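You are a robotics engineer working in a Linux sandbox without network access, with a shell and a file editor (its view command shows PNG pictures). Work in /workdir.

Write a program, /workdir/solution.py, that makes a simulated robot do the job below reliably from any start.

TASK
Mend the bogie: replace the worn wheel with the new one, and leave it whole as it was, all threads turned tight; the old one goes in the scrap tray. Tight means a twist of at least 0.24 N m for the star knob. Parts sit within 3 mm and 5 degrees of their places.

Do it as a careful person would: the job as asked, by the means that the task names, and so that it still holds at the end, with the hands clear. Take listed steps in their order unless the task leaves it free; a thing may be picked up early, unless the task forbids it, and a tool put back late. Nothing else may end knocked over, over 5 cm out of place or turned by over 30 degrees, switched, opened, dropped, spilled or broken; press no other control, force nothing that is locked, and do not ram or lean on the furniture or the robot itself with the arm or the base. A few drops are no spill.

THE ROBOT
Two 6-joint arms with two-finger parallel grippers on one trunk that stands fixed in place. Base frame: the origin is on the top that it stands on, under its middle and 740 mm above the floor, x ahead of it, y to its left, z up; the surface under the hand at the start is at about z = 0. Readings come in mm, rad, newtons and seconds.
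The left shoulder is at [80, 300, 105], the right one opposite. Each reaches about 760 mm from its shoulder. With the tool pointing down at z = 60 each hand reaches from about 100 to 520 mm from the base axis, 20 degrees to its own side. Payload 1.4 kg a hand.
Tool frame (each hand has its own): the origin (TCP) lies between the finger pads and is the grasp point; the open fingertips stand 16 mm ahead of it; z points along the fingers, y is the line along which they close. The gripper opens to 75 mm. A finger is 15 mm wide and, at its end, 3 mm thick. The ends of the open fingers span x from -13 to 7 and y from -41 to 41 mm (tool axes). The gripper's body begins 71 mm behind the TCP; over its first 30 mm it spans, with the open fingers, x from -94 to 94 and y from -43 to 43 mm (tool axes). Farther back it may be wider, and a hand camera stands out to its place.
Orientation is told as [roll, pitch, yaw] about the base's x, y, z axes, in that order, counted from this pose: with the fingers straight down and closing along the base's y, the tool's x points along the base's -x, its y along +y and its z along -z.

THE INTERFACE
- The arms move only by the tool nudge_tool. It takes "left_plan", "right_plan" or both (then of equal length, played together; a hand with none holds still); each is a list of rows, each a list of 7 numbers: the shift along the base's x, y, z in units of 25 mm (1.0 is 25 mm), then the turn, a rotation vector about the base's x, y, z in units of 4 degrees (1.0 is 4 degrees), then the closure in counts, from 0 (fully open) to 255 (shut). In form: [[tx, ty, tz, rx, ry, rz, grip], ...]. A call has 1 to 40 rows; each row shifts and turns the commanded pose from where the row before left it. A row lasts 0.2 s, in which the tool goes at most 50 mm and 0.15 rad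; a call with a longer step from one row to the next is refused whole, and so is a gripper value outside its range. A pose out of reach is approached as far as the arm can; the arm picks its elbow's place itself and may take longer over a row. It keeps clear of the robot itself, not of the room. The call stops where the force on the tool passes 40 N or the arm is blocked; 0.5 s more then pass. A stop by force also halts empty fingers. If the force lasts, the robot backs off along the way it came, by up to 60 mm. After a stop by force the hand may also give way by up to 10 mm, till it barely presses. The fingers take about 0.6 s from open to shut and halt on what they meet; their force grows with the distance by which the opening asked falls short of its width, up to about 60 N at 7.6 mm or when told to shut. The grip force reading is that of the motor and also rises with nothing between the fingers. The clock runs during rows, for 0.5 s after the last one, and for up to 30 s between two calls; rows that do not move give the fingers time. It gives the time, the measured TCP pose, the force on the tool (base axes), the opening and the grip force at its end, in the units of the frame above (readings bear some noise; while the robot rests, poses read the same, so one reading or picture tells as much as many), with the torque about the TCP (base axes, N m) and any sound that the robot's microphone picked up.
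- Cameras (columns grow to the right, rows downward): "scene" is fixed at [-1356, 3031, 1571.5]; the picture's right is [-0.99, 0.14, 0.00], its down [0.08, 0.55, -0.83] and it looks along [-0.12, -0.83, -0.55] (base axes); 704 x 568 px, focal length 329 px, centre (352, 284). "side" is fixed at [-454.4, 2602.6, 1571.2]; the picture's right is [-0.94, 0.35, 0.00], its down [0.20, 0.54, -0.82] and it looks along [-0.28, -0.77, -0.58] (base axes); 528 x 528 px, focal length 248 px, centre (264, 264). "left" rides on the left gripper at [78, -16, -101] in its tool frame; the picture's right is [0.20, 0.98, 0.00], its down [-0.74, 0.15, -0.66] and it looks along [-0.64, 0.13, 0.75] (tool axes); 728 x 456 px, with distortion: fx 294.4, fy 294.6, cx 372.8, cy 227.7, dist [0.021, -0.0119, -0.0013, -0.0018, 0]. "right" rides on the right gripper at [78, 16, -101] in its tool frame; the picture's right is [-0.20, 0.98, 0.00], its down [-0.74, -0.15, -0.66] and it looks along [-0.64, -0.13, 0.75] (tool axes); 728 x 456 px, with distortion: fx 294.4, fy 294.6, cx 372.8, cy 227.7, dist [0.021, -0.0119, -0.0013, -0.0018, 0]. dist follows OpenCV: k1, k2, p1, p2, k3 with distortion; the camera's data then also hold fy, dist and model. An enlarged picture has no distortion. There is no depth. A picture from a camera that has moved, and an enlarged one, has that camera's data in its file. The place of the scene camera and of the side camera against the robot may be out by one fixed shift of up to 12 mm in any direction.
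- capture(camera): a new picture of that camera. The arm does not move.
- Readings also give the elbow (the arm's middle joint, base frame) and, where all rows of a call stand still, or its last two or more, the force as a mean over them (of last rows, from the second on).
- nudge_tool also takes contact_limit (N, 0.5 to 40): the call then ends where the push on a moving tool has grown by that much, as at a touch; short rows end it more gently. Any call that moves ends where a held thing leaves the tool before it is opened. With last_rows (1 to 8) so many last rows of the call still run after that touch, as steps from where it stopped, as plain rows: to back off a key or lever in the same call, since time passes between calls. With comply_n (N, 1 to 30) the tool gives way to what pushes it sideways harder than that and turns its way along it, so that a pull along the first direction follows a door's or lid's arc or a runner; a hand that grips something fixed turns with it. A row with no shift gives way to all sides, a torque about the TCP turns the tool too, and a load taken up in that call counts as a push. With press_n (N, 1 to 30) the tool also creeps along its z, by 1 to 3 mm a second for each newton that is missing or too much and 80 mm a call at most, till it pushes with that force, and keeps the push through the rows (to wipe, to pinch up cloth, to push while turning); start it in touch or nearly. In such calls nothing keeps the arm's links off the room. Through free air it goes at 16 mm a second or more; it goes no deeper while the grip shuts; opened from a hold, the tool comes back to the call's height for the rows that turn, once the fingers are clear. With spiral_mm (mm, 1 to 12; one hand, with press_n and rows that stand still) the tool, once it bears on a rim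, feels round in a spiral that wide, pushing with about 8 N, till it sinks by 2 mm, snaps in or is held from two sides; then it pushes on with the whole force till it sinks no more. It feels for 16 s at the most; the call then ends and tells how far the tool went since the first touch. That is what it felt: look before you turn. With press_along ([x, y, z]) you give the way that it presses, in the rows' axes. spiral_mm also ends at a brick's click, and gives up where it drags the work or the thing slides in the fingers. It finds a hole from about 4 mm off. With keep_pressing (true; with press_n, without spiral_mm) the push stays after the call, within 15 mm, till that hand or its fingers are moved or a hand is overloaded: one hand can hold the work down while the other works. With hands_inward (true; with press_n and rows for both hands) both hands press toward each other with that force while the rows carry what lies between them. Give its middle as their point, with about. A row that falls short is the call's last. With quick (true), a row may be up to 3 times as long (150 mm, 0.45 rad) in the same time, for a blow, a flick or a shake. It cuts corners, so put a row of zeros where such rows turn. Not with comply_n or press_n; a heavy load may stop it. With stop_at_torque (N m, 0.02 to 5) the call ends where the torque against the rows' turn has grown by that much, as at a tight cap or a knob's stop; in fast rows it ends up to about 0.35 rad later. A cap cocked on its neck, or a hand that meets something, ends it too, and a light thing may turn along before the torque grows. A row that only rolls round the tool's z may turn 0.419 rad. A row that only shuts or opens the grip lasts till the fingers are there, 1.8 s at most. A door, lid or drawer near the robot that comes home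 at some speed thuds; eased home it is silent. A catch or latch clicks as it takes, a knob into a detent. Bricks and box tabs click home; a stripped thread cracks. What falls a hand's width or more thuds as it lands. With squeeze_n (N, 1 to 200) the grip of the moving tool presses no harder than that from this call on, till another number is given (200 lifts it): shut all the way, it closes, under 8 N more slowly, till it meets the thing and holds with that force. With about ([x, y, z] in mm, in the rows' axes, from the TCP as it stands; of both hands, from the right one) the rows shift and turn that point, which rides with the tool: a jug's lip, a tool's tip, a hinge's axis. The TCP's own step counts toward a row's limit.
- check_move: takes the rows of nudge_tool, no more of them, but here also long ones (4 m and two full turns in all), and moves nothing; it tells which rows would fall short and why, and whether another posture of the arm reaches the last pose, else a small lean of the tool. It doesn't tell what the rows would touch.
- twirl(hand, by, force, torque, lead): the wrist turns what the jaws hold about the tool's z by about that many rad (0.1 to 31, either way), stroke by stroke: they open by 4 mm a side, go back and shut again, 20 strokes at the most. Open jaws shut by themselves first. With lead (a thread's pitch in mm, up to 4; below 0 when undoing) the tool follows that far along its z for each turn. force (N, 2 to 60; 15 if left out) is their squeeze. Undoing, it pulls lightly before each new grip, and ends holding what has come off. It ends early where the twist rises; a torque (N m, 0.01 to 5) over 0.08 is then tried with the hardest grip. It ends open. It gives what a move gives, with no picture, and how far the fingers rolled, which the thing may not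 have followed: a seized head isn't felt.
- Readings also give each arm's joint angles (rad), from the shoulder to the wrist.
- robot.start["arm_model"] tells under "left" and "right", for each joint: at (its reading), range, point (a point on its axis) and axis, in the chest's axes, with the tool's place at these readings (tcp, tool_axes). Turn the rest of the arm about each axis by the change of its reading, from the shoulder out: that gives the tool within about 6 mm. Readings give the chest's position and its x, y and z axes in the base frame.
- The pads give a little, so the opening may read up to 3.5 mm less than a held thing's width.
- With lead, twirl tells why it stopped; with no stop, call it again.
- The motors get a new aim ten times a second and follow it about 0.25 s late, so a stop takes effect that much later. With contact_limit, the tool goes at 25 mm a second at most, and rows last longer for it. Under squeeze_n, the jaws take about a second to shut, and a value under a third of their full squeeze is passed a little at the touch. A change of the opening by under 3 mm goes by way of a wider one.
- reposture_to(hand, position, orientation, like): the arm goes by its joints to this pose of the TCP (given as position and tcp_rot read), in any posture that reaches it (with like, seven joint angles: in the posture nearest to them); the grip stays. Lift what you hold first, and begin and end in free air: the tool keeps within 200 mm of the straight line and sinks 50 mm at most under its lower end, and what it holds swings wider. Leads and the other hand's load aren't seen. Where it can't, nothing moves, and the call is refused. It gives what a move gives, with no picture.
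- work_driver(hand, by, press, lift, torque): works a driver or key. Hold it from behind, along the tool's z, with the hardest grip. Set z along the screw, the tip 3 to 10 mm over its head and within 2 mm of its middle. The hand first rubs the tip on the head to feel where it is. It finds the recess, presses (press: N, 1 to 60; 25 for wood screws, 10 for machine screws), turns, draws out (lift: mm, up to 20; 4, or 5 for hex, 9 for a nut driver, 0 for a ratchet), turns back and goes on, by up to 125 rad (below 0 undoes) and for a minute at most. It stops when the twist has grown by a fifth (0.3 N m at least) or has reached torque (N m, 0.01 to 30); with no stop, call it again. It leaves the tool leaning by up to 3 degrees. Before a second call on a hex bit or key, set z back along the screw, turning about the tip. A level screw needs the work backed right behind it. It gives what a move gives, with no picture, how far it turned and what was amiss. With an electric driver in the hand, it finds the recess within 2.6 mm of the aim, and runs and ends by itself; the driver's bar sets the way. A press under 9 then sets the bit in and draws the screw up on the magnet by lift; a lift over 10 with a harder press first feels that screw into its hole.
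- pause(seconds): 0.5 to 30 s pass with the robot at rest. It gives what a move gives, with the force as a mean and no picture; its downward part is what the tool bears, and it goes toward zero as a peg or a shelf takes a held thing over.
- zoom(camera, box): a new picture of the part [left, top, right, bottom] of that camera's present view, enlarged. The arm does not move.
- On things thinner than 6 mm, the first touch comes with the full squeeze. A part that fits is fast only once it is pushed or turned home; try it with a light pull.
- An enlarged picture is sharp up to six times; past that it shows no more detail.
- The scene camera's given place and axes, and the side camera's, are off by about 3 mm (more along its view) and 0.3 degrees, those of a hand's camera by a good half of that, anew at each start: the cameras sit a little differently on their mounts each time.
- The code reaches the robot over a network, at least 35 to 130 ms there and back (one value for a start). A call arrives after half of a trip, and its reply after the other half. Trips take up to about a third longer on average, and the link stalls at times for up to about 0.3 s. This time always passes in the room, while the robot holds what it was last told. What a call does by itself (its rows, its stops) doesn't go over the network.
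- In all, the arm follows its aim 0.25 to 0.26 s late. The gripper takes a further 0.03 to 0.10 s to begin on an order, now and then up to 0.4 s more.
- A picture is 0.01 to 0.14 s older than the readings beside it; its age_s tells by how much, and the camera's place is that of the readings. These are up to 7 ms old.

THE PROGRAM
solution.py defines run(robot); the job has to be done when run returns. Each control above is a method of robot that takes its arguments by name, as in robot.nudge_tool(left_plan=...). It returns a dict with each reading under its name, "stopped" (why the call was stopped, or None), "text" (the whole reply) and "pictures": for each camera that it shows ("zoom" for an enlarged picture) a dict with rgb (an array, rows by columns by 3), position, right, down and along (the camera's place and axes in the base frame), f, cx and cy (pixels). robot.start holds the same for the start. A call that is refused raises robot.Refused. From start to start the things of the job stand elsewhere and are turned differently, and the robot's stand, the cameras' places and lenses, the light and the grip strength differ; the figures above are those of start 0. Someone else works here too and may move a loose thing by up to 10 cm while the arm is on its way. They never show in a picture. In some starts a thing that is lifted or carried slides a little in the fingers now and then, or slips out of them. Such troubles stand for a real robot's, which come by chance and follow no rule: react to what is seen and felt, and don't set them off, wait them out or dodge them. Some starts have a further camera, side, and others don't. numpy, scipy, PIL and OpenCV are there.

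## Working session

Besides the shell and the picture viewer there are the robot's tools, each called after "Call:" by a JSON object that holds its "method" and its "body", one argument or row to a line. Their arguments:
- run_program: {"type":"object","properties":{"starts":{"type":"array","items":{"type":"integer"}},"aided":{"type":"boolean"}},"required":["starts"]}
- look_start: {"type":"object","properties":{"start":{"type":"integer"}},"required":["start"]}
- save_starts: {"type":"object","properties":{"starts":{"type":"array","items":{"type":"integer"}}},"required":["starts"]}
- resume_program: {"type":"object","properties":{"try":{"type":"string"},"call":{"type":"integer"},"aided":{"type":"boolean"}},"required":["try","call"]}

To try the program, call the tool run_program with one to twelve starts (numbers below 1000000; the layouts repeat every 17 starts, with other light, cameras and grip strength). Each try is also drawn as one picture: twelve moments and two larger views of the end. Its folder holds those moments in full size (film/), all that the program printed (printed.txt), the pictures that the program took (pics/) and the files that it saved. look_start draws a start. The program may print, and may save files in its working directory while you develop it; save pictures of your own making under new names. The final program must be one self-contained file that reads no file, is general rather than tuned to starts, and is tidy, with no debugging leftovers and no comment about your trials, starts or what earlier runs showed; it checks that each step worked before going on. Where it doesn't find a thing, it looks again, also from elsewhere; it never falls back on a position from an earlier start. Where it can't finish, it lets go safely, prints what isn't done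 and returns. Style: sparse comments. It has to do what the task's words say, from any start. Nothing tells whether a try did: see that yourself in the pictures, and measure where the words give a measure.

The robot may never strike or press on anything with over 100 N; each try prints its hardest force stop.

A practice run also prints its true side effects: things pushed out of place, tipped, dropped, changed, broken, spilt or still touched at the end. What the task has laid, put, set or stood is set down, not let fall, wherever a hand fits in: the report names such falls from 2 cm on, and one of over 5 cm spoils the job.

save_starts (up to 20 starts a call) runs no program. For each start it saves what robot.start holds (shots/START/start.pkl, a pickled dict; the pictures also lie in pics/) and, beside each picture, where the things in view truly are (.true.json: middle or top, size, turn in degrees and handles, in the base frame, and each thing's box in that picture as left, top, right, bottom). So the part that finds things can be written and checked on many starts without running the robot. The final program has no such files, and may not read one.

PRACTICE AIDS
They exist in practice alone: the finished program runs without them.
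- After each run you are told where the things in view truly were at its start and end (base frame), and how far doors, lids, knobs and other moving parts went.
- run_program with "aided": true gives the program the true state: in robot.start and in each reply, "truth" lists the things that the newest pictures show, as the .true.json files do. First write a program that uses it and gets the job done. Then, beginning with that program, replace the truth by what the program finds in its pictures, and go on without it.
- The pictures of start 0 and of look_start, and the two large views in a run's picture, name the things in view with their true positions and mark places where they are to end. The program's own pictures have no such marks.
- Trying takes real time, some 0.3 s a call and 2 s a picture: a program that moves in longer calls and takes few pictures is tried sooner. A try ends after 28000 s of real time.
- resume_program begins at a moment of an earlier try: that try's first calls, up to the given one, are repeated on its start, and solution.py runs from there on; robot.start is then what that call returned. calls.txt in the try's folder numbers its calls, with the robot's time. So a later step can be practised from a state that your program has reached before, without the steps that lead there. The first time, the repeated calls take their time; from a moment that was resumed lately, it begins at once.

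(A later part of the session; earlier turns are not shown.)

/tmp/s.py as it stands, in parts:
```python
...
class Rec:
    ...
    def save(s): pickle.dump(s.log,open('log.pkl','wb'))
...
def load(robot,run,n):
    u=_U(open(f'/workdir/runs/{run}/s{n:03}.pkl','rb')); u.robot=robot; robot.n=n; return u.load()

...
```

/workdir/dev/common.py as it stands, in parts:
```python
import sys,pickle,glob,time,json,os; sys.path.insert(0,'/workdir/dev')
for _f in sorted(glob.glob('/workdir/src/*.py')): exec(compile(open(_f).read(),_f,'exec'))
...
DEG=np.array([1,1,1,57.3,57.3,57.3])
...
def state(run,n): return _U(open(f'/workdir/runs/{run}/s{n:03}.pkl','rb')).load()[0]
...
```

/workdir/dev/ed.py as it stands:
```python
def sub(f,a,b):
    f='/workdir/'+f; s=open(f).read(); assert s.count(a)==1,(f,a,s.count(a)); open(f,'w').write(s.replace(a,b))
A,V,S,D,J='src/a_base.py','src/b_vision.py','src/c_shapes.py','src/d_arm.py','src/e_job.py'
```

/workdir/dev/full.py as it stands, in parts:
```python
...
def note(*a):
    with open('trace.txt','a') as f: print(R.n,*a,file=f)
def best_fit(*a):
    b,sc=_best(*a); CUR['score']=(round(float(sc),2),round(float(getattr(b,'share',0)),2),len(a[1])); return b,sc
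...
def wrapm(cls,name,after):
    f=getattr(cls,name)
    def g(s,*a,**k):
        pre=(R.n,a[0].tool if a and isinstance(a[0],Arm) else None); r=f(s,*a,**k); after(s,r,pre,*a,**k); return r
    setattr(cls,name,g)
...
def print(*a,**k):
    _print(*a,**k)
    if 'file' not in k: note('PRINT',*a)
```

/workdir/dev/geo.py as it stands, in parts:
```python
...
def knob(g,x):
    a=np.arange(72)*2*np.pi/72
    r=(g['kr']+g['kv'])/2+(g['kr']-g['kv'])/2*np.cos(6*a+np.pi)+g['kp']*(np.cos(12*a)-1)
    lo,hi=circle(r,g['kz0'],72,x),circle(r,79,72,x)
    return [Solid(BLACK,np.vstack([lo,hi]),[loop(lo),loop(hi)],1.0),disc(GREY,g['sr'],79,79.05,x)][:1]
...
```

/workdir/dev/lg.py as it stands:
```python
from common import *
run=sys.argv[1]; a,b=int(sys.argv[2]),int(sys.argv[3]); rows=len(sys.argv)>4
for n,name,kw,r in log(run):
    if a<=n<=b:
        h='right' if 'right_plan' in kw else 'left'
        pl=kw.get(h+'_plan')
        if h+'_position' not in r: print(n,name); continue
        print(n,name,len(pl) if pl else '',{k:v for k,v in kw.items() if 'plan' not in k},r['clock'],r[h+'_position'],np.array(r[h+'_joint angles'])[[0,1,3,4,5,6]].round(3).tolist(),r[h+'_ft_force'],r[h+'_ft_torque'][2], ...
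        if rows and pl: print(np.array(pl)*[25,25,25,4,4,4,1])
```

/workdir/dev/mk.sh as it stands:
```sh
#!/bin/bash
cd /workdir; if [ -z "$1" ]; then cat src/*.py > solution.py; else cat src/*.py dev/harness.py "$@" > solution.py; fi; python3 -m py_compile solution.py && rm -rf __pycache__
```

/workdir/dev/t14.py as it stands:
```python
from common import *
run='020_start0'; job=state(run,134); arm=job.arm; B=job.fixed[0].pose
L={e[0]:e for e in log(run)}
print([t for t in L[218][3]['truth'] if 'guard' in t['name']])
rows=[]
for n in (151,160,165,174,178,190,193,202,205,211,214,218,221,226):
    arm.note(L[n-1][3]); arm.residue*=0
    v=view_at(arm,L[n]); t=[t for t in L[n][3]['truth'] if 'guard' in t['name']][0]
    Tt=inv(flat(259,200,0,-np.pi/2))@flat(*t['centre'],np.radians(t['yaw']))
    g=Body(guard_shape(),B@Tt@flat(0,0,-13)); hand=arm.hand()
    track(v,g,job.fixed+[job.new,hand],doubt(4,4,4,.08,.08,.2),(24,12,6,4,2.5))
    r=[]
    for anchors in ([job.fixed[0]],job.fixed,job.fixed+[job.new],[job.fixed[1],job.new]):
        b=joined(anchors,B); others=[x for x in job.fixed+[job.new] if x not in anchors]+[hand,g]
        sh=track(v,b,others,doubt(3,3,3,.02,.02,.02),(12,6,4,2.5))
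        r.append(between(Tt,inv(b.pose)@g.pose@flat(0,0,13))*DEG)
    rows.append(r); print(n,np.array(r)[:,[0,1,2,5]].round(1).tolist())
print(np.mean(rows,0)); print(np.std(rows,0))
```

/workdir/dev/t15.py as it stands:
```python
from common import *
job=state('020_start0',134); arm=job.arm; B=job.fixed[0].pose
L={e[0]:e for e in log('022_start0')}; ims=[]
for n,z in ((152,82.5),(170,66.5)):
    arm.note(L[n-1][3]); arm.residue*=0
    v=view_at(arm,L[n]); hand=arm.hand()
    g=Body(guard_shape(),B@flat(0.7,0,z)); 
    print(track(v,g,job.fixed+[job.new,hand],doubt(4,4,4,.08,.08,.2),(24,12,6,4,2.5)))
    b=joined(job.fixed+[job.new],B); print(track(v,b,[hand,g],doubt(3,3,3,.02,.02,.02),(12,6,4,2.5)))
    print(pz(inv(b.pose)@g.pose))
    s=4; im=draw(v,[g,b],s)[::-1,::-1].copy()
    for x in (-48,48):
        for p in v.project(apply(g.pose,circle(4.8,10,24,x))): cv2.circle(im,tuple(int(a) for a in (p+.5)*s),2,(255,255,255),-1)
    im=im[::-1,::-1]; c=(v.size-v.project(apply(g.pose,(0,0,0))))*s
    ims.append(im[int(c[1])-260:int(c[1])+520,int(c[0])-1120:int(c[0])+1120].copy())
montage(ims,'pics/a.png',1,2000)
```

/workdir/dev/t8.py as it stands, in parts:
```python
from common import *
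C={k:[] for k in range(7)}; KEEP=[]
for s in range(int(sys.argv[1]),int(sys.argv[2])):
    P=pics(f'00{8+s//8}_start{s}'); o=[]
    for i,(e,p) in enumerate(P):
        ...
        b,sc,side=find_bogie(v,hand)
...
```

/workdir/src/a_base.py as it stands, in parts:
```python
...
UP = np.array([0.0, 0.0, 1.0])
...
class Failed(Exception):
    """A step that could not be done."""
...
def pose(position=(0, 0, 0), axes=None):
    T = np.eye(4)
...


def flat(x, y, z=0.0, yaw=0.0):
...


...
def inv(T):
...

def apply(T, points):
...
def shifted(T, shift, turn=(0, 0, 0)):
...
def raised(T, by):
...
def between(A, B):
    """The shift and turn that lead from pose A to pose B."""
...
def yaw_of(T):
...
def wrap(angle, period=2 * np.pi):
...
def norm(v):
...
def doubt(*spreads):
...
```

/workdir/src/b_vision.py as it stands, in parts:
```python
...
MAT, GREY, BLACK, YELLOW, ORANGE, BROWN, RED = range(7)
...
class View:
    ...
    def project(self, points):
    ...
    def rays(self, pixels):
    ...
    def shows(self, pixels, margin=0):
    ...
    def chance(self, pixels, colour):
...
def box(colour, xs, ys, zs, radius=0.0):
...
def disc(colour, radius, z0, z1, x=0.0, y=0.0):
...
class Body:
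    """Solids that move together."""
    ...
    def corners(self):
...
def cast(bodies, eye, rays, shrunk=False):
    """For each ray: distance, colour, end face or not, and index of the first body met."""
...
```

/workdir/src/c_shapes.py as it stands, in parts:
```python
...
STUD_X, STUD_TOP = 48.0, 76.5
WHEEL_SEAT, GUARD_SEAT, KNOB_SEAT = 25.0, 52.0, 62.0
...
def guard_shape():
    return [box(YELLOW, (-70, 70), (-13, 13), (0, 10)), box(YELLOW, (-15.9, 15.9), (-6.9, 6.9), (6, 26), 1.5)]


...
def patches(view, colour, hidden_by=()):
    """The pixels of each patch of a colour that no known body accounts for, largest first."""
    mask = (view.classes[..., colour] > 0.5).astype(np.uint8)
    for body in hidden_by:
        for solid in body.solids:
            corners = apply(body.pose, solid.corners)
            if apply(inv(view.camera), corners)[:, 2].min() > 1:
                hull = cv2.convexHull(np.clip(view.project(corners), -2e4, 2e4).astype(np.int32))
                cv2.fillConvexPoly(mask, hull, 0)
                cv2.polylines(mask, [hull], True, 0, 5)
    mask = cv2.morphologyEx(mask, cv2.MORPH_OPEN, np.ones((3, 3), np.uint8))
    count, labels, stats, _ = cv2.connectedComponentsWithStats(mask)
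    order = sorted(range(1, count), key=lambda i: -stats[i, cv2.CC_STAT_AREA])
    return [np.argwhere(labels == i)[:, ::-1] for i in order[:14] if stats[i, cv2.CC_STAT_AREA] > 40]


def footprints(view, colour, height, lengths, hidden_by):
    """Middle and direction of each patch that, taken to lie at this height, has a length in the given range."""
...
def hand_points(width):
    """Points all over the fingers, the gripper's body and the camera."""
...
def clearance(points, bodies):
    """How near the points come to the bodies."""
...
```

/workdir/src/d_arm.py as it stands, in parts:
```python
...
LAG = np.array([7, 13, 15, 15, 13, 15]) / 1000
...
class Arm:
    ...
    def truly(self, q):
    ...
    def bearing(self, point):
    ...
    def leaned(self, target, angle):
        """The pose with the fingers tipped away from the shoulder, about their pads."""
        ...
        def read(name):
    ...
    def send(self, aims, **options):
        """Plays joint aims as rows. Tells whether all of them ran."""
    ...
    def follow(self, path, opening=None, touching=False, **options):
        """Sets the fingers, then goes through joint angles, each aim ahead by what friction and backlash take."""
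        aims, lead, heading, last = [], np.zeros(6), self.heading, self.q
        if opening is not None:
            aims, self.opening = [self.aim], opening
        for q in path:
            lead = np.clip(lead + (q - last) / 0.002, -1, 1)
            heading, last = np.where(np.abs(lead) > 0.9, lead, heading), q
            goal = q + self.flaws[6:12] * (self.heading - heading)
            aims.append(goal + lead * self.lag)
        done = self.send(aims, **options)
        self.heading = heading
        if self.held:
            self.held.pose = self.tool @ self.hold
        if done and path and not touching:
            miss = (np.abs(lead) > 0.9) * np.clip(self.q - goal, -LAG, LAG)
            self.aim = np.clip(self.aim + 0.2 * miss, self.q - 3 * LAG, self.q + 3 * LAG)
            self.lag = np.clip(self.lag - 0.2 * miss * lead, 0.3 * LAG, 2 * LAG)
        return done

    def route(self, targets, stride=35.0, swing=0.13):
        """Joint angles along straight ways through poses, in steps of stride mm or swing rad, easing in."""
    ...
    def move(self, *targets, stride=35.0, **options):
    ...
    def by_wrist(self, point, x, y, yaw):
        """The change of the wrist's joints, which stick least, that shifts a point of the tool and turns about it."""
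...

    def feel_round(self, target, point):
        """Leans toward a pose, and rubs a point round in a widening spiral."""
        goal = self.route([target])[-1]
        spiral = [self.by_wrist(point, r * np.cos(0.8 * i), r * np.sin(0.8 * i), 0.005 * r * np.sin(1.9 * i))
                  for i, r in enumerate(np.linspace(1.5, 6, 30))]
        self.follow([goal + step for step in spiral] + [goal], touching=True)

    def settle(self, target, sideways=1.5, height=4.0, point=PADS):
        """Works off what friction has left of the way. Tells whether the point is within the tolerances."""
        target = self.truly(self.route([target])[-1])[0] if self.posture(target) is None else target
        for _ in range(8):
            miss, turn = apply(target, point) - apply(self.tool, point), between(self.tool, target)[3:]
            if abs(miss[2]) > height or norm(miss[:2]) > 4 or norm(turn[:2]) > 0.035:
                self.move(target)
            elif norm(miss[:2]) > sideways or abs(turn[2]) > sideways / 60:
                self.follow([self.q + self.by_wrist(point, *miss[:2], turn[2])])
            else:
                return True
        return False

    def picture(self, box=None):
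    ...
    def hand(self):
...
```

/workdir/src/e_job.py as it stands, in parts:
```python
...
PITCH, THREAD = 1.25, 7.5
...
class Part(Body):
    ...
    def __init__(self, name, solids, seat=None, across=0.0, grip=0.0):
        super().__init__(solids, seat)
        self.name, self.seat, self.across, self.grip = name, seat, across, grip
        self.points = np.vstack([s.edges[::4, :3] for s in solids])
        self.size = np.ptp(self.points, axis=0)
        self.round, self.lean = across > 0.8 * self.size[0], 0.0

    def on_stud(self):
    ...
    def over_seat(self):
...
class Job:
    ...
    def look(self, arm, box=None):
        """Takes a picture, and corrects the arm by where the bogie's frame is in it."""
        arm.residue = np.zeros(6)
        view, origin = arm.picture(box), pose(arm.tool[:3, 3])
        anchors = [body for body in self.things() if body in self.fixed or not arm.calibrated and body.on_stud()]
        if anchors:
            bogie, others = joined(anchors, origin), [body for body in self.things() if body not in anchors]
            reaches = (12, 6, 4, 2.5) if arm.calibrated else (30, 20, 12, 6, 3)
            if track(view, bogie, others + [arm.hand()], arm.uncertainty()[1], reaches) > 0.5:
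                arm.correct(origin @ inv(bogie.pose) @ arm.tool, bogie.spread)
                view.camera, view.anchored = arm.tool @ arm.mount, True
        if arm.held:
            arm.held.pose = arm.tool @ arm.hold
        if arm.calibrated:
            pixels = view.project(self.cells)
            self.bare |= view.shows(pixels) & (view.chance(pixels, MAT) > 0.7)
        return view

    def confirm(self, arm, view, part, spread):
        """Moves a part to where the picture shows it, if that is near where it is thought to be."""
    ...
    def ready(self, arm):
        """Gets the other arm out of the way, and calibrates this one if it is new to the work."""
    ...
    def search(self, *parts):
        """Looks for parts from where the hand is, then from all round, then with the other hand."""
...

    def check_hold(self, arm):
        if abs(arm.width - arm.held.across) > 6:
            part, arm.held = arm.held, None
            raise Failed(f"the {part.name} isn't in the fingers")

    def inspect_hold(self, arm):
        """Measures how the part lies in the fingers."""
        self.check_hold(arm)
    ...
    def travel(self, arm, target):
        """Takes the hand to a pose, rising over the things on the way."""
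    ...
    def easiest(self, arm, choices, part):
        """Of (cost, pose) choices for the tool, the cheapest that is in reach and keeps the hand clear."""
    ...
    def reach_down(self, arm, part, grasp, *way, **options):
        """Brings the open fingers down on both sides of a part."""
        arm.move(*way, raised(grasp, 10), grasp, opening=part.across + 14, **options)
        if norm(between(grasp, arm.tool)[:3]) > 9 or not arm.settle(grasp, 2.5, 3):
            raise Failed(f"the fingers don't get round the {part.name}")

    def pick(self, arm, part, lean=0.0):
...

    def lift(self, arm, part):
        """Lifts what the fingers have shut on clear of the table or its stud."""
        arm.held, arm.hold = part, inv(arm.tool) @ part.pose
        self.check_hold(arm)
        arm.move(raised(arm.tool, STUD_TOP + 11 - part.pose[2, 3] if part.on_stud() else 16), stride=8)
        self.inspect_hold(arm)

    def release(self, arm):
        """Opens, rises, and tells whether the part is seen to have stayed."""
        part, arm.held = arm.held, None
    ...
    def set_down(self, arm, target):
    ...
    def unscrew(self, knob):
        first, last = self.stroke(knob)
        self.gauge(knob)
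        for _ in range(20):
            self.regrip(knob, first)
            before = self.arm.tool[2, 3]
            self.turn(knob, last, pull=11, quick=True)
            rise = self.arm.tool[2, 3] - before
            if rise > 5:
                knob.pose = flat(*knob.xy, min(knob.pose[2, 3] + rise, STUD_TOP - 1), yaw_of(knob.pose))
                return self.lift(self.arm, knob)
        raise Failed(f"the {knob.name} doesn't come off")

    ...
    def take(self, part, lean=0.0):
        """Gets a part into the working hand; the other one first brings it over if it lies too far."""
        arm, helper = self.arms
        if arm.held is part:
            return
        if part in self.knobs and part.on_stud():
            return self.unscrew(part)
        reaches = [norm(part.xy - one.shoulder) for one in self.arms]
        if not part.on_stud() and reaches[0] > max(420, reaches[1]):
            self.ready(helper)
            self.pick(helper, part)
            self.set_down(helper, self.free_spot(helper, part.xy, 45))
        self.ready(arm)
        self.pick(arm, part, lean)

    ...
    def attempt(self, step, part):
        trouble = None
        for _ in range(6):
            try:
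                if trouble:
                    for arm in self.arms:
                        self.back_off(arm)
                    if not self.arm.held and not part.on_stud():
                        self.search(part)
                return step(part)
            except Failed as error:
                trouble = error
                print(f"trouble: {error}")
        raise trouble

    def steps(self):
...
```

View /workdir/pics/a.png

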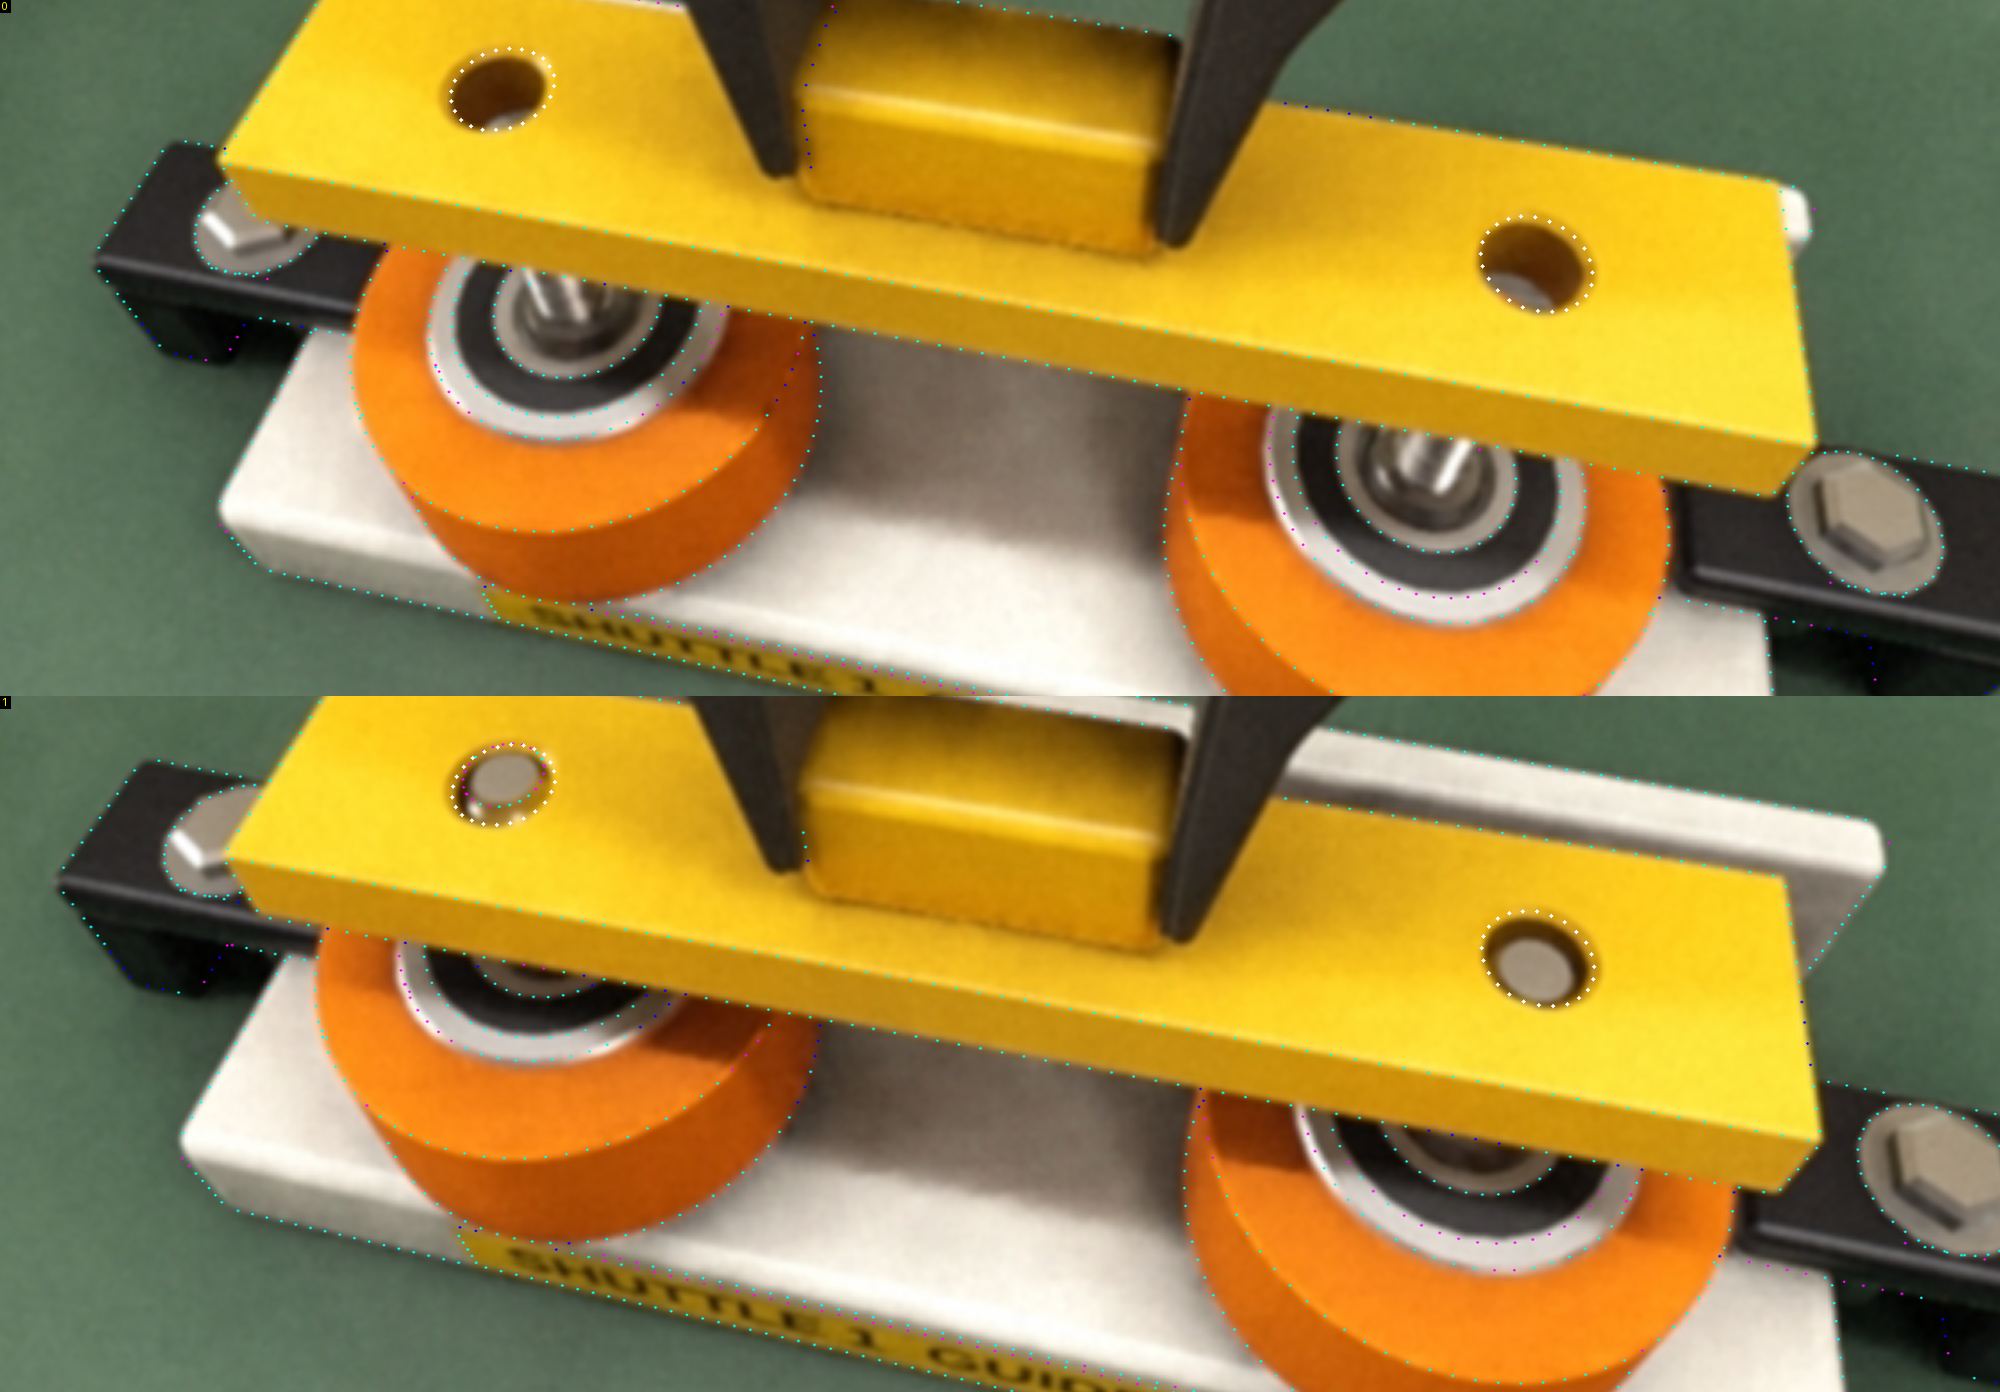

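```bash
cd /workdir && export OMP_NUM_THREADS=1; cat > /tmp/e.py <<'E'
import sys; sys.path.insert(0,'/workdir/dev')
from ed import *
sub(S,"box(YELLOW, (-15.9, 15.9), (-6.9, 6.9), (6, 26), 1.5)]","box(YELLOW, (-15.9, 15.9), (-6.9, 6.9), (6, 26), 1.5),\n            disc(MAT, 4.6, 9.5, 10.05, -STUD_X), disc(MAT, 4.6, 9.5, 10.05, STUD_X)]")
s=open('/workdir/'+D).read()
a=s.index('    def feel_round'); b=s.index('    def settle')
s=s[:a]+'''    def dipped(self, point, by):
        """Joint angles that lower a point of the tool by the shoulder alone, so that no other joint slips."""
        tool, J = self.truly(self.q)
        rate = J[2, 1] + np.cross(J[3:, 1], tool[:3, :3] @ point)[2]
        return self.q - np.eye(6)[1] * by / rate

'''+s[b:]
open('/workdir/'+D,'w').write(s)
sub(D,"""        done = self.send(aims, **options)
        self.heading = heading
""","""        before = self.q
        done = self.send(aims, **options)
        play = np.clip(self.heading + (self.q - before) / np.maximum(-self.flaws[6:12], 0.001), -1, 1)
        self.heading = heading if len(path) > 1 else play
""")
E
python3 /tmp/e.py; python3 dev/t15.py; python3 dev/t14.py | tail -8
cat > dev/z3.py <<'E'
def run(robot):
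    global R
    R=robot=Rec(robot); job,first=load(robot,'020_start0',134); arm=job.arm; part=job.guard; arm.lag=LAG.copy(); part.solids=guard_shape()
    rng=np.random.default_rng(0)
    try:
        job.take(part)
        rim0=raised(part.seat,STUD_TOP-part.seat[2,3]); job.travel(arm,raised(rim0@inv(arm.hold),10))
        rel=lambda: (between(np.eye(4),inv(rim0)@part.pose)*DEG)[[0,1,2,5]].round(1).tolist()
        for off in [(0,0,0)]*8+[(2,0,0),(-1.5,1.5,0),(0,-2,1)]:
            rim=rim0@flat(*off[:2],0,np.radians(off[2])); n0=R.n
            arm.move(shifted(raised(rim@inv(arm.hold),14),np.r_[rng.normal(size=2)*10,0],UP*rng.normal()*.05))
            arm.settle(raised(rim,4.5)@inv(arm.hold),1.5,2.5,arm.hold[:3,3]); seen=0;pics=0
            for _ in range(25):
                point=arm.hold[:3,3]
                miss=between(arm.truly(arm.dipped(point,part.pose[2,3]-rim[2,3]))[0]@arm.hold,rim)
                if seen and norm(miss[:2])<.55 and abs(miss[5])<.008: break
                if not seen and (pics==0 or norm(miss[:2])<.4 and abs(miss[5])<.006): job.inspect_hold(arm); seen=1; pics+=1
                else: arm.follow([arm.q+arm.by_wrist(point,*miss[[0,1,5]])]); seen=0
            s=f'{off} n{R.n-n0} p{pics} {rel()}'
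            arm.follow([arm.dipped(point,part.pose[2,3]-rim[2,3]+6)],touching=True); s+=f' > {rel()} F{arm.force[2]}'
            if part.pose[2,3]>STUD_TOP-2.5 and any(off):
                arm.send([arm.aim]*2,press_n=8,spiral_mm=4); arm.held.pose=arm.tool@arm.hold; s+=f' S {rel()} F{arm.force[2]}'
            print(s)
            arm.move(raised(arm.tool,STUD_TOP+10-part.pose[2,3]),stride=8)
    finally: robot.save()
E
dev/mk.sh dev/full.py dev/z3.py
```

```text
0.8614457831325302
0.8203883495145631
[ 0.72 -0.11 82.55] rot [ 0.27 -0.29  0.2 ]
0.8719512195121951
0.7650429799426934
[ 0.5   0.08 66.38] rot [ 0.04 -0.03  1.25]
[[ 0.44  0.07 -0.33  0.05  0.07  0.57]
 [ 0.6   0.44 -0.32 -0.2   0.13  0.58]
 [ 0.68  0.38 -0.32 -0.16  0.16  0.58]
 [ 0.78  0.57 -0.39 -0.33  0.25  0.58]]
[[0.5  0.28 0.28 0.27 0.44 0.27]
 [0.49 0.29 0.28 0.26 0.49 0.27]
 [0.5  0.3  0.28 0.26 0.49 0.27]
 [0.53 0.31 0.29 0.27 0.51 0.28]]
```

Call:
{"method": "resume_program", "body": {
  "try": "020_start0",
  "call": 134,
  "aided": true
}}

```text
start 0: the program ran to its end; ended at 491 s after 125 calls; force stops 0; side effects: shuttle guard is still touched; picture: runs/023_start0/film.png
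truly, at the start (base frame, mm): scrap tray top [259.0, 480.0, 4.0], turned -90.0 degrees; leaflet middle [536.0, 202.0, 133.0], turned -93.0 degrees; scrap tray middle [259.0, 480.0, 18.0], turned -90.0 degrees
truly, at the end (base frame, mm): wheel middle [259.0, 248.0, 38.0], turned -90.0 degrees; wheel middle [259.0, 152.0, 38.0], turned 44.0 degrees; wheel guard middle [263.0, 196.0, 98.0], turned -88.0 degrees; star knob middle [180.0, 219.0, 9.0], turned 126.0 degrees; star knob middle [183.0, 130.0, 9.0], turned 157.0 degrees; worn wheel middle [258.0, 480.0, 17.0], turned -31.0 degrees; scrap tray top [259.0, 480.0, 4.0], turned -90.0 degrees; leaflet middle [536.0, 202.0, 133.0], turned -93.0 degrees; scrap tray middle [259.0, 480.0, 18.0], turned -90.0 degrees
(0, 0, 0) n4 p1 [-0.2, 0.6, 2.0, 0.4] > [0.1, -0.4, -5.7, 0.3] F-1.4
(0, 0, 0) n5 p2 [0.0, 0.3, 4.9, 0.0] > [-0.2, 0.0, -0.8, 0.0] F3.1
(0, 0, 0) n9 p3 [0.6, 0.8, 6.7, 0.1] > [0.3, -0.1, -6.6, 0.2] F-1.6
(0, 0, 0) n8 p2 [0.4, 0.6, 5.0, -0.4] > [0.2, 0.3, -4.9, -0.4] F-0.8
(0, 0, 0) n4 p1 [-0.3, 0.7, 3.1, 0.3] > [-0.2, -0.0, -5.8, 0.3] F-1.5
(0, 0, 0) n15 p4 [-0.1, 0.4, 2.6, -0.0] > [-0.0, -0.0, -6.5, -0.0] F-0.6
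(0, 0, 0) n8 p3 [0.7, 0.6, 5.6, 0.2] > [0.6, -0.1, -3.7, 0.3] F-0.8
(0, 0, 0) n6 p2 [0.4, 0.4, 4.9, -0.0] > [0.1, -0.5, -3.9, -0.1] F-1.3
  [228] nudge_tool  the left tool went since the first touch: [-1.0, 2.0, -4.1]
(2, 0, 0) n10 p3 [2.2, -0.0, 2.2, 0.2] > [1.9, -1.1, -0.7, 0.2] F4.8 S [2.0, -1.6, -4.8, -1.6] F7.1
  [251] nudge_tool  the left tool went since the first touch: [0.2, 1.0, -0.2]
(-1.5, 1.5, 0) n20 p2 [-1.6, 2.7, 7.1, 0.2] > [-1.4, 2.9, 1.8, 0.3] F9.5 S [-2.1, 3.0, 1.3, 1.2] F7.9
  [258] nudge_tool  the left tool went since the first touch: [-0.3, 0.0, -0.4]
(0, -2, 1) n4 p1 [0.2, -1.7, 5.5, 1.3] > [-0.1, -2.2, -0.2, 1.3] F4.2 S [0.8, -2.9, -1.1, 1.3] F9.7
```

```bash
cd /workdir && export OMP_NUM_THREADS=1
cat > /tmp/e.py <<'E'
import sys; sys.path.insert(0,'/workdir/dev')
from ed import *
open('/workdir/dev/ed.py','a').write('''def meth(f,name,new):
    import re
    f='/workdir/'+f; s=open(f).read(); m=list(re.finditer(r'^( *)def '+name+r'\\(',s,re.M)); assert len(m)==1,(name,len(m)); m=m[0]
    e=re.compile(r'\\n+ {0,%d}\\S'%len(m.group(1))).search(s,m.end()); end=e.start() if e else len(s)-1
    if not new: open(f,'w').write(s[:m.start()].rstrip('\\n')+s[end:]); return
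    open(f,'w').write(s[:m.start()]+new.strip('\\n')+s[end:])
''')
exec(open('/workdir/dev/ed.py').read())
sub(J,"""        self.points = np.vstack([s.edges[::4, :3] for s in solids])
""","""        self.points = np.vstack([s.edges[::4, :3] for s in solids] + [s.corners.mean(0) * (1, 1, 0) for s in solids])
""")
sub(J,"""            pixels = view.project(self.cells)
            self.bare |= view.shows(pixels) & (view.chance(pixels, MAT) > 0.7)
""","""            pixels = view.project(self.cells)
            seen = view.shows(pixels)
            seen[seen] = cast(self.things() + [arm.hand(), self.trunk], view.camera[:3, 3], view.rays(pixels[seen]))[3] < 0
            self.bare[seen] = view.chance(pixels[seen], MAT) > 0.5
""")
meth(J,'find','''
    def landed(self, part, place, way):
        """Where a part comes to rest on the table or on another thing, coming along a way from above."""
        points, things = apply(place, part.points), self.things(part)
        shifts = [way * (z - points[:, 2].min()) / way[2] for z in range(80, -1, -4)]
        free = [clearance(points + shift, things) > -2 for shift in shifts[1:]]
        return shifted(place, shifts[(free + [False]).index(False)])

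    def find(self, arm, view, part):
        """Looks for a part all over a picture."""
        others = self.things(part) + [arm.hand(), self.trunk]
        places = [] if part.seat is None or part.pose is None else [
            part.seat @ flat(0, 0, THREAD * (part in self.knobs), yaw_of(part.pose) - yaw_of(part.seat))]
        last_yaw = 0.0 if part.pose is None else yaw_of(part.pose)
        for middle, yaw in footprints(view, part.solids[0].colour, 0.6 * part.size[2],
                                      (0.5 * part.size[0], 2.4 * part.size[0]), others):
            place = flat(*middle, 0, last_yaw + wrap(yaw - last_yaw, np.pi))
            higher = self.landed(part, place, np.r_[middle, 0.6 * part.size[2]] - view.camera[:3, 3])
            places += [place, higher] if higher[2, 3] > 6 else [place]
        body, score = best_fit(view, [Body(part.solids, place) for place in places], others,
                               doubt(20, 20, 3, 0.02, 0.02, 0.4), (20, 12, 6, 4, 2.5))
        if score > 0.45:
            part.pose = body.pose
        return score > 0.45
''')
sub(S,"""            if apply(inv(view.camera), corners)[:, 2].min() > 1:""","""            if solid.colour == colour and apply(inv(view.camera), corners)[:, 2].min() > 1:""")
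meth(J,'check_hold','''
    def check_hold(self, arm):
        if abs(arm.width - arm.held.across) > 6:
            part, arm.held = arm.held, None
            part.pose = self.landed(part, part.pose, -UP)
            raise Failed(f"the {part.name} isn't in the fingers")
''')
meth(J,'travel','''
    def headroom(self, arm, tool, floor):
        """How much higher than at this pose the hand and its load pass over all things."""
        points, things, rise = apply(tool, hand_points(arm.width)), self.things(arm.held), 0
        if arm.held:
            points = np.vstack([points, apply(tool @ arm.hold, arm.held.points)])
        while points[:, 2].min() + rise < floor or clearance(points + UP * rise, things) < 9:
            rise += 3
        return rise

    def travel(self, arm, target):
        """Takes the hand to a pose, rising over the things on the way."""
        poses = [arm.tool] + [arm.truly(q)[0] for q in arm.route([target], 20, 0.25)]
        heights = np.array([T[2, 3] for T in poses])
        needed = heights + [self.headroom(arm, T, 30) for T in poses]
        lifted = np.pad(np.where(needed > heights, needed, 0), 1)
        needed = np.max([heights, lifted[:-2], lifted[1:-1], lifted[2:]], axis=0)
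        needed = np.minimum(np.maximum.accumulate(needed), np.maximum.accumulate(needed[::-1])[::-1])
        arrived = arm.move(*map(raised, poses, needed - heights), target, quick=arm.held is None)
        if arm.held:
            self.check_hold(arm)
        if not arrived:
            raise Failed("the arm was stopped on its way")
''')
meth(J,'lift','''
    def lift(self, arm, part):
        """Lifts what the fingers have shut on clear of the table or its stud."""
        arm.held, arm.hold = part, inv(arm.tool) @ part.pose
        self.check_hold(arm)
        rise = max(self.headroom(arm, arm.tool, 14), (STUD_TOP + 11 - part.pose[2, 3]) * part.on_stud())
        arm.move(raised(arm.tool, rise), stride=8)
        self.inspect_hold(arm)
''')
sub(J,"""            before = self.arm.tool[2, 3]
            self.turn(knob, last, pull=11, quick=True)
            rise = self.arm.tool[2, 3] - before
            if rise > 5:
                knob.pose = flat(*knob.xy, min(knob.pose[2, 3] + rise, STUD_TOP - 1), yaw_of(knob.pose))
                return self.lift(self.arm, knob)
""","""            before = self.arm.tool[2, 3]
            self.turn(knob, last, pull=11, quick=True)
            rise = self.arm.tool[2, 3] - before
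            if rise > 5.5:
                knob.pose = raised(knob.pose, rise - 1)
                return self.lift(self.arm, knob)
""")
sub(J,"not arm.settle(grasp, 2.5, 3)","not arm.settle(grasp, 2.5, 3.8)")
meth(J,'fit','''
    def line_up(self, part, rim, tolerance):
        """Trims the hand till a picture shows that a dip of the shoulder will bring the part to this pose."""
        arm, seen = self.arm, False
        for _ in range(25):
            point = arm.hold[:3, 3]
            height = part.pose[2, 3] - rim[2, 3]
            miss = between(arm.truly(arm.dipped(point, height))[0] @ arm.hold, rim)[[0, 1, 5]] * (1, 1, not part.round)
            size = max(norm(miss[:2]), abs(miss[2]) * 70)
            if size > 4 or not 1 < height < 8.5:
                arm.move(shifted(arm.tool, (*miss[:2], 4.5 - height), UP * miss[2]))
            elif size > tolerance + 0.15 * seen:
                arm.follow([arm.q + arm.by_wrist(point, *miss)])
            elif seen:
                return
            else:
                self.inspect_hold(arm)
            seen = size <= tolerance and 1 < height < 8.5

    def ease_over(self, part, rim, tolerance):
        """Gets the held part's hole past the end of a stud or axle, trying again a little aside where it sits up."""
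        arm = self.arm
        arm.move(raised(rim, 4.5) @ inv(arm.hold), stride=6)
        self.inspect_hold(arm)
        for k in range(10):
            aside = 0.45 * np.sqrt(k) * np.array([np.cos(2.4 * k), np.sin(2.4 * k)])
            self.line_up(part, rim @ flat(*aside, 0, 0.005 * np.sin(1.3 * k)), tolerance)
            hover = arm.q
            arm.follow([arm.dipped(arm.hold[:3, 3], part.pose[2, 3] - rim[2, 3] + 7.5)], touching=True)
            self.check_hold(arm)
            if part.pose[2, 3] < rim[2, 3] - 3:
                return
            arm.follow([hover])
        raise Failed(f"the {part.name} doesn't go over its stud")

    def fit(self, part):
        """Slides a part down over its stud or studs."""
        arm = self.arm
        depth = THREAD if part in self.knobs else 0.0
        if not arm.held and part.on_stud() and part.over_seat() < depth + 2.5:
            return
        self.take(part)
        rim = raised(part.seat, STUD_TOP - part.seat[2, 3])
        if part.round:
            start = yaw_of(part.pose) - yaw_of(rim) + arm.bearing(rim[:3, 3]) - yaw_of(arm.tool)
            turns = [(10 * abs(spin - 0.3), start + spin) for spin in np.linspace(-2, 2, 21)]
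        else:
            turns = [(0, 0), (60, np.pi)]
        choices = [(cost + 400 * lean, arm.leaned(rim @ flat(0, 0, 11, turn) @ inv(arm.hold), lean))
                   for cost, turn in turns for lean in (0, 0.05, 0.1)]
        target = self.easiest(arm, choices, part)
        if target is None:
            raise Failed(f"the {part.name} can't be brought over its place")
        rim = flat(*rim[:3, 3], yaw_of(target @ arm.hold))
        self.travel(arm, target)
        self.ease_over(part, rim, 0.9 if part is self.new else 0.4)
        if part is self.new:
            self.ease_over(part, raised(rim, GUARD_SEAT - STUD_TOP), 0.4)
        arm.move(raised(rim, part.seat[2, 3] + depth - 3 - STUD_TOP) @ inv(arm.hold), stride=5, touching=True)
        self.check_hold(arm)
        if part.over_seat() > depth + 4:
            raise Failed(f"the {part.name} doesn't go all the way down")
        if not (self.release(arm) and part.on_stud() and part.over_seat() < depth + 2.5):
            raise Failed(f"the {part.name} doesn't sit in its place")
''')
sub(J,"""                    if not self.arm.held and not part.on_stud():
                        self.search(part)
""","""                    if not any(arm.held for arm in self.arms):
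                        self.search(part)
""")
sub(J,"""            part.seat @ flat(0, 0, THREAD * (part in self.knobs), yaw_of(part.pose) - yaw_of(part.seat))]""","""            part.pose, part.seat @ flat(0, 0, THREAD * (part in self.knobs), yaw_of(part.pose) - yaw_of(part.seat))]""")
sub(J,"""            self.ready(helper)
            self.pick(helper, part)
            self.set_down(""","""            self.ready(helper)
            self.pick(helper, part)
        if helper.held:
            self.set_down(""")
sub(J,"if not part.on_stud() and reaches[0]","if not helper.held and not part.on_stud() and reaches[0]")
sub(J,"""            except Failed as error:
                trouble = error
""","""            except Failed as error:
                trouble = error
                if "to be found" in str(error):
                    break
""")
sub('dev/full.py',"def run(robot):","""wrapm(Job,'line_up',lambda s,r,pre,p,rim,tol: note('  line_up',R.n-pre[0],(between(rim,p.pose)*DEG).round(1)))
wrapm(Job,'ease_over',lambda s,r,pre,p,rim,tol: note('  eased',R.n-pre[0],(between(rim,p.pose)*DEG).round(1),s.arm.force))
def run(robot):""")
E
python3 /tmp/e.py; dev/mk.sh dev/full.py; python3 dev/t8.py 2>&1 | tail -20
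```

```text
Traceback (most recent call last):
  File "/workdir/dev/t8.py", line 3, in <module>
    for s in range(int(sys.argv[1]),int(sys.argv[2])):
                       ~~~~~~~~^^^
IndexError: list index out of range
```

Call:
{"method": "run_program", "body": {
  "starts": [0,2,3,8],
  "aided": true
}}

```text
start 0: the program ran to its end; ended at 362 s after 153 calls; force stops 0; side effects: none; picture: runs/024_start0/film.png
truly, at the start (base frame, mm): scrap tray top [259.0, 480.0, 4.0], turned -90.0 degrees; leaflet middle [536.0, 202.0, 133.0], turned -93.0 degrees; scrap tray middle [259.0, 480.0, 18.0], turned -90.0 degrees
truly, at the end (base frame, mm): wheel middle [259.0, 248.0, 38.0], turned -90.0 degrees; wheel middle [259.0, 152.0, 38.0], turned 46.0 degrees; wheel guard middle [45.0, 137.0, 13.0], turned -79.0 degrees; star knob middle [181.0, 218.0, 9.0], turned 90.0 degrees; star knob middle [185.0, 130.0, 9.0], turned 152.0 degrees; worn wheel middle [259.0, 480.0, 17.0], turned -32.0 degrees; scrap tray top [259.0, 480.0, 4.0], turned -90.0 degrees; scrap tray middle [259.0, 480.0, 18.0], turned -90.0 degrees; leaflet middle [536.0, 202.0, 133.0], turned -93.0 degrees
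  [136] nudge_tool  left hand out of reach, approached as far as the arm can: row 2 (row 2: the arm would meet the robot's body; short by 3.0 mm and 0.0 rad)
trouble: the arm was stopped on its way
  [139] nudge_tool  left hand out of reach, approached as far as the arm can: row 4 (row 4: the arm would meet the robot's body; short by 6.0 mm and 0.017 rad)
trouble: the arm was stopped on its way
  [142] nudge_tool  left hand out of reach, approached as far as the arm can: row 3 (row 3: the arm would meet the robot's body; short by 6.0 mm and 0.0 rad)
trouble: the arm was stopped on its way
  [145] nudge_tool  left hand out of reach, approached as far as the arm can: row 3 (row 3: the arm would meet the robot's body; short by 6.0 mm and 0.0 rad)
trouble: the arm was stopped on its way
  [148] nudge_tool  left hand out of reach, approached as far as the arm can: row 3 (row 3: the arm would meet the robot's body; short by 9.0 mm and 0.017 rad)
trouble: the arm was stopped on its way
  [151] nudge_tool  left hand out of reach, approached as far as the arm can: row 3 (row 3: the arm would meet the robot's body; short by 10.0 mm and 0.0 rad)
trouble: the arm was stopped on its way
FAILED the arm was stopped on its way 151
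real 473 cpu 32

start 2: the program ran to its end; ended at 356 s after 136 calls; force stops 0; side effects: none; picture: runs/024_start2/film.png
truly, at the start (base frame, mm): wheel middle [448.0, 91.0, 38.0], turned 180.0 degrees; wheel middle [25.0, 109.0, 13.0], turned -112.0 degrees; wheel guard middle [400.0, 91.0, 65.0], turned -180.0 degrees; star knob middle [448.0, 91.0, 70.0], turned -180.0 degrees; star knob middle [352.0, 91.0, 70.0], turned -180.0 degrees; worn wheel middle [352.0, 91.0, 38.0], turned 180.0 degrees; scrap tray top [680.0, 91.0, 4.0], turned -180.0 degrees; leaflet middle [427.0, -123.0, 133.0], turned -171.0 degrees; scrap tray middle [680.0, 91.0, 18.0], turned -180.0 degrees
truly, at the end (base frame, mm): wheel middle [448.0, 91.0, 38.0], turned 180.0 degrees; wheel middle [25.0, 109.0, 13.0], turned -112.0 degrees; wheel guard middle [396.0, 249.0, 13.0], turned 180.0 degrees; star knob middle [425.0, 189.0, 9.0], turned -106.0 degrees; star knob middle [359.0, 173.0, 9.0], turned -117.0 degrees; worn wheel middle [685.0, 87.0, 17.0], turned -163.0 degrees; scrap tray top [680.0, 91.0, 4.0], turned 180.0 degrees; leaflet middle [427.0, -123.0, 133.0], turned -171.0 degrees
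trouble: the worn wheel isn't seen in the fingers
trouble: the worn wheel isn't seen in the fingers
trouble: the worn wheel isn't seen in the fingers
trouble: the worn wheel isn't seen in the fingers
trouble: the worn wheel isn't seen in the fingers
trouble: the worn wheel isn't seen in the fingers
FAILED the worn wheel isn't seen in the fingers 134
real 445 cpu 22

start 3: the program ran to its end; ended at 662 s after 284 calls; force stops 0; side effects: none; picture: runs/024_start3/film.png
truly, at the start (base frame, mm): scrap tray top [309.0, 430.0, 4.0], turned -90.0 degrees; scrap tray middle [309.0, 430.0, 18.0], turned -90.0 degrees; leaflet middle [579.0, 105.0, 133.0], turned -83.0 degrees
truly, at the end (base frame, mm): wheel middle [309.0, 198.0, 38.0], turned -90.0 degrees; wheel middle [309.0, 102.0, 38.0], turned 29.0 degrees; wheel guard middle [308.0, 150.0, 65.0], turned -90.0 degrees; star knob middle [309.0, 198.0, 70.0], turned 16.0 degrees; star knob middle [309.0, 102.0, 70.0], turned 23.0 degrees; worn wheel middle [310.0, 430.0, 17.0], turned -42.0 degrees; scrap tray top [309.0, 430.0, 4.0], turned -90.0 degrees; scrap tray middle [309.0, 430.0, 18.0], turned -90.0 degrees
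  [202] nudge_tool stopped in row 5 (left hand): the torque grew by the amount asked; the commanded pose is now the measured one stopped in row 5 (left hand): the torque grew by the amount asked; the commanded pose is now the measured one
  [242] nudge_tool stopped in row 37 (left hand): the torque grew by the amount asked; the commanded pose is now the measured one stopped in row 37 (left hand): the torque grew by the amount asked; the commanded pose is now the measured one
  [247] nudge_tool stopped in row 29 (left hand): the torque grew by the amount asked; the commanded pose is now the measured one stopped in row 29 (left hand): the torque grew by the amount asked; the commanded pose is now the measured one
  [261] nudge_tool stopped in row 8 (left hand): the torque grew by the amount asked; the commanded pose is now the measured one stopped in row 8 (left hand): the torque grew by the amount asked; the commanded pose is now the measured one
trouble: the left knob isn't seen on its stud
  [276] nudge_tool stopped in row 4 (left hand): the torque grew by the amount asked; the commanded pose is now the measured one stopped in row 4 (left hand): the torque grew by the amount asked; the commanded pose is now the measured one
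done
real 913 cpu 39

start 8: the program ran to its end; ended at 753 s after 351 calls; force stops 0; side effects: scrap tray was pushed out of place; picture: runs/024_start8/film.png
truly, at the start (base frame, mm): wheel middle [394.0, 169.0, 38.0], turned -135.0 degrees; wheel guard middle [360.0, 135.0, 65.0], turned -135.0 degrees; star knob middle [394.0, 169.0, 70.0], turned -135.0 degrees; scrap tray top [558.0, 333.0, 4.0], turned -135.0 degrees; scrap tray middle [558.0, 333.0, 18.0], turned -135.0 degrees; leaflet middle [638.0, 0.0, 133.0], turned -147.0 degrees
truly, at the end (base frame, mm): wheel middle [394.0, 169.0, 38.0], turned -135.0 degrees; wheel middle [326.0, 101.0, 38.0], turned 66.0 degrees; wheel guard middle [360.0, 134.0, 65.0], turned -135.0 degrees; star knob middle [394.0, 169.0, 70.0], turned -56.0 degrees; star knob middle [326.0, 101.0, 70.0], turned -54.0 degrees; worn wheel middle [518.0, 291.0, 17.0], turned -69.0 degrees; scrap tray top [512.0, 291.0, 4.0], turned -141.0 degrees; scrap tray middle [512.0, 291.0, 18.0], turned -141.0 degrees
trouble: the fingers don't get round the right knob
  [271] nudge_tool stopped in row 9 (left hand): the torque grew by the amount asked; the commanded pose is now the measured one stopped in row 9 (left hand): the torque grew by the amount asked; the commanded pose is now the measured one
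  [338] nudge_tool stopped in row 5 (left hand): the torque grew by the amount asked; the commanded pose is now the measured one stopped in row 5 (left hand): the torque grew by the amount asked; the commanded pose is now the measured one
done
real 1018 cpu 48
```

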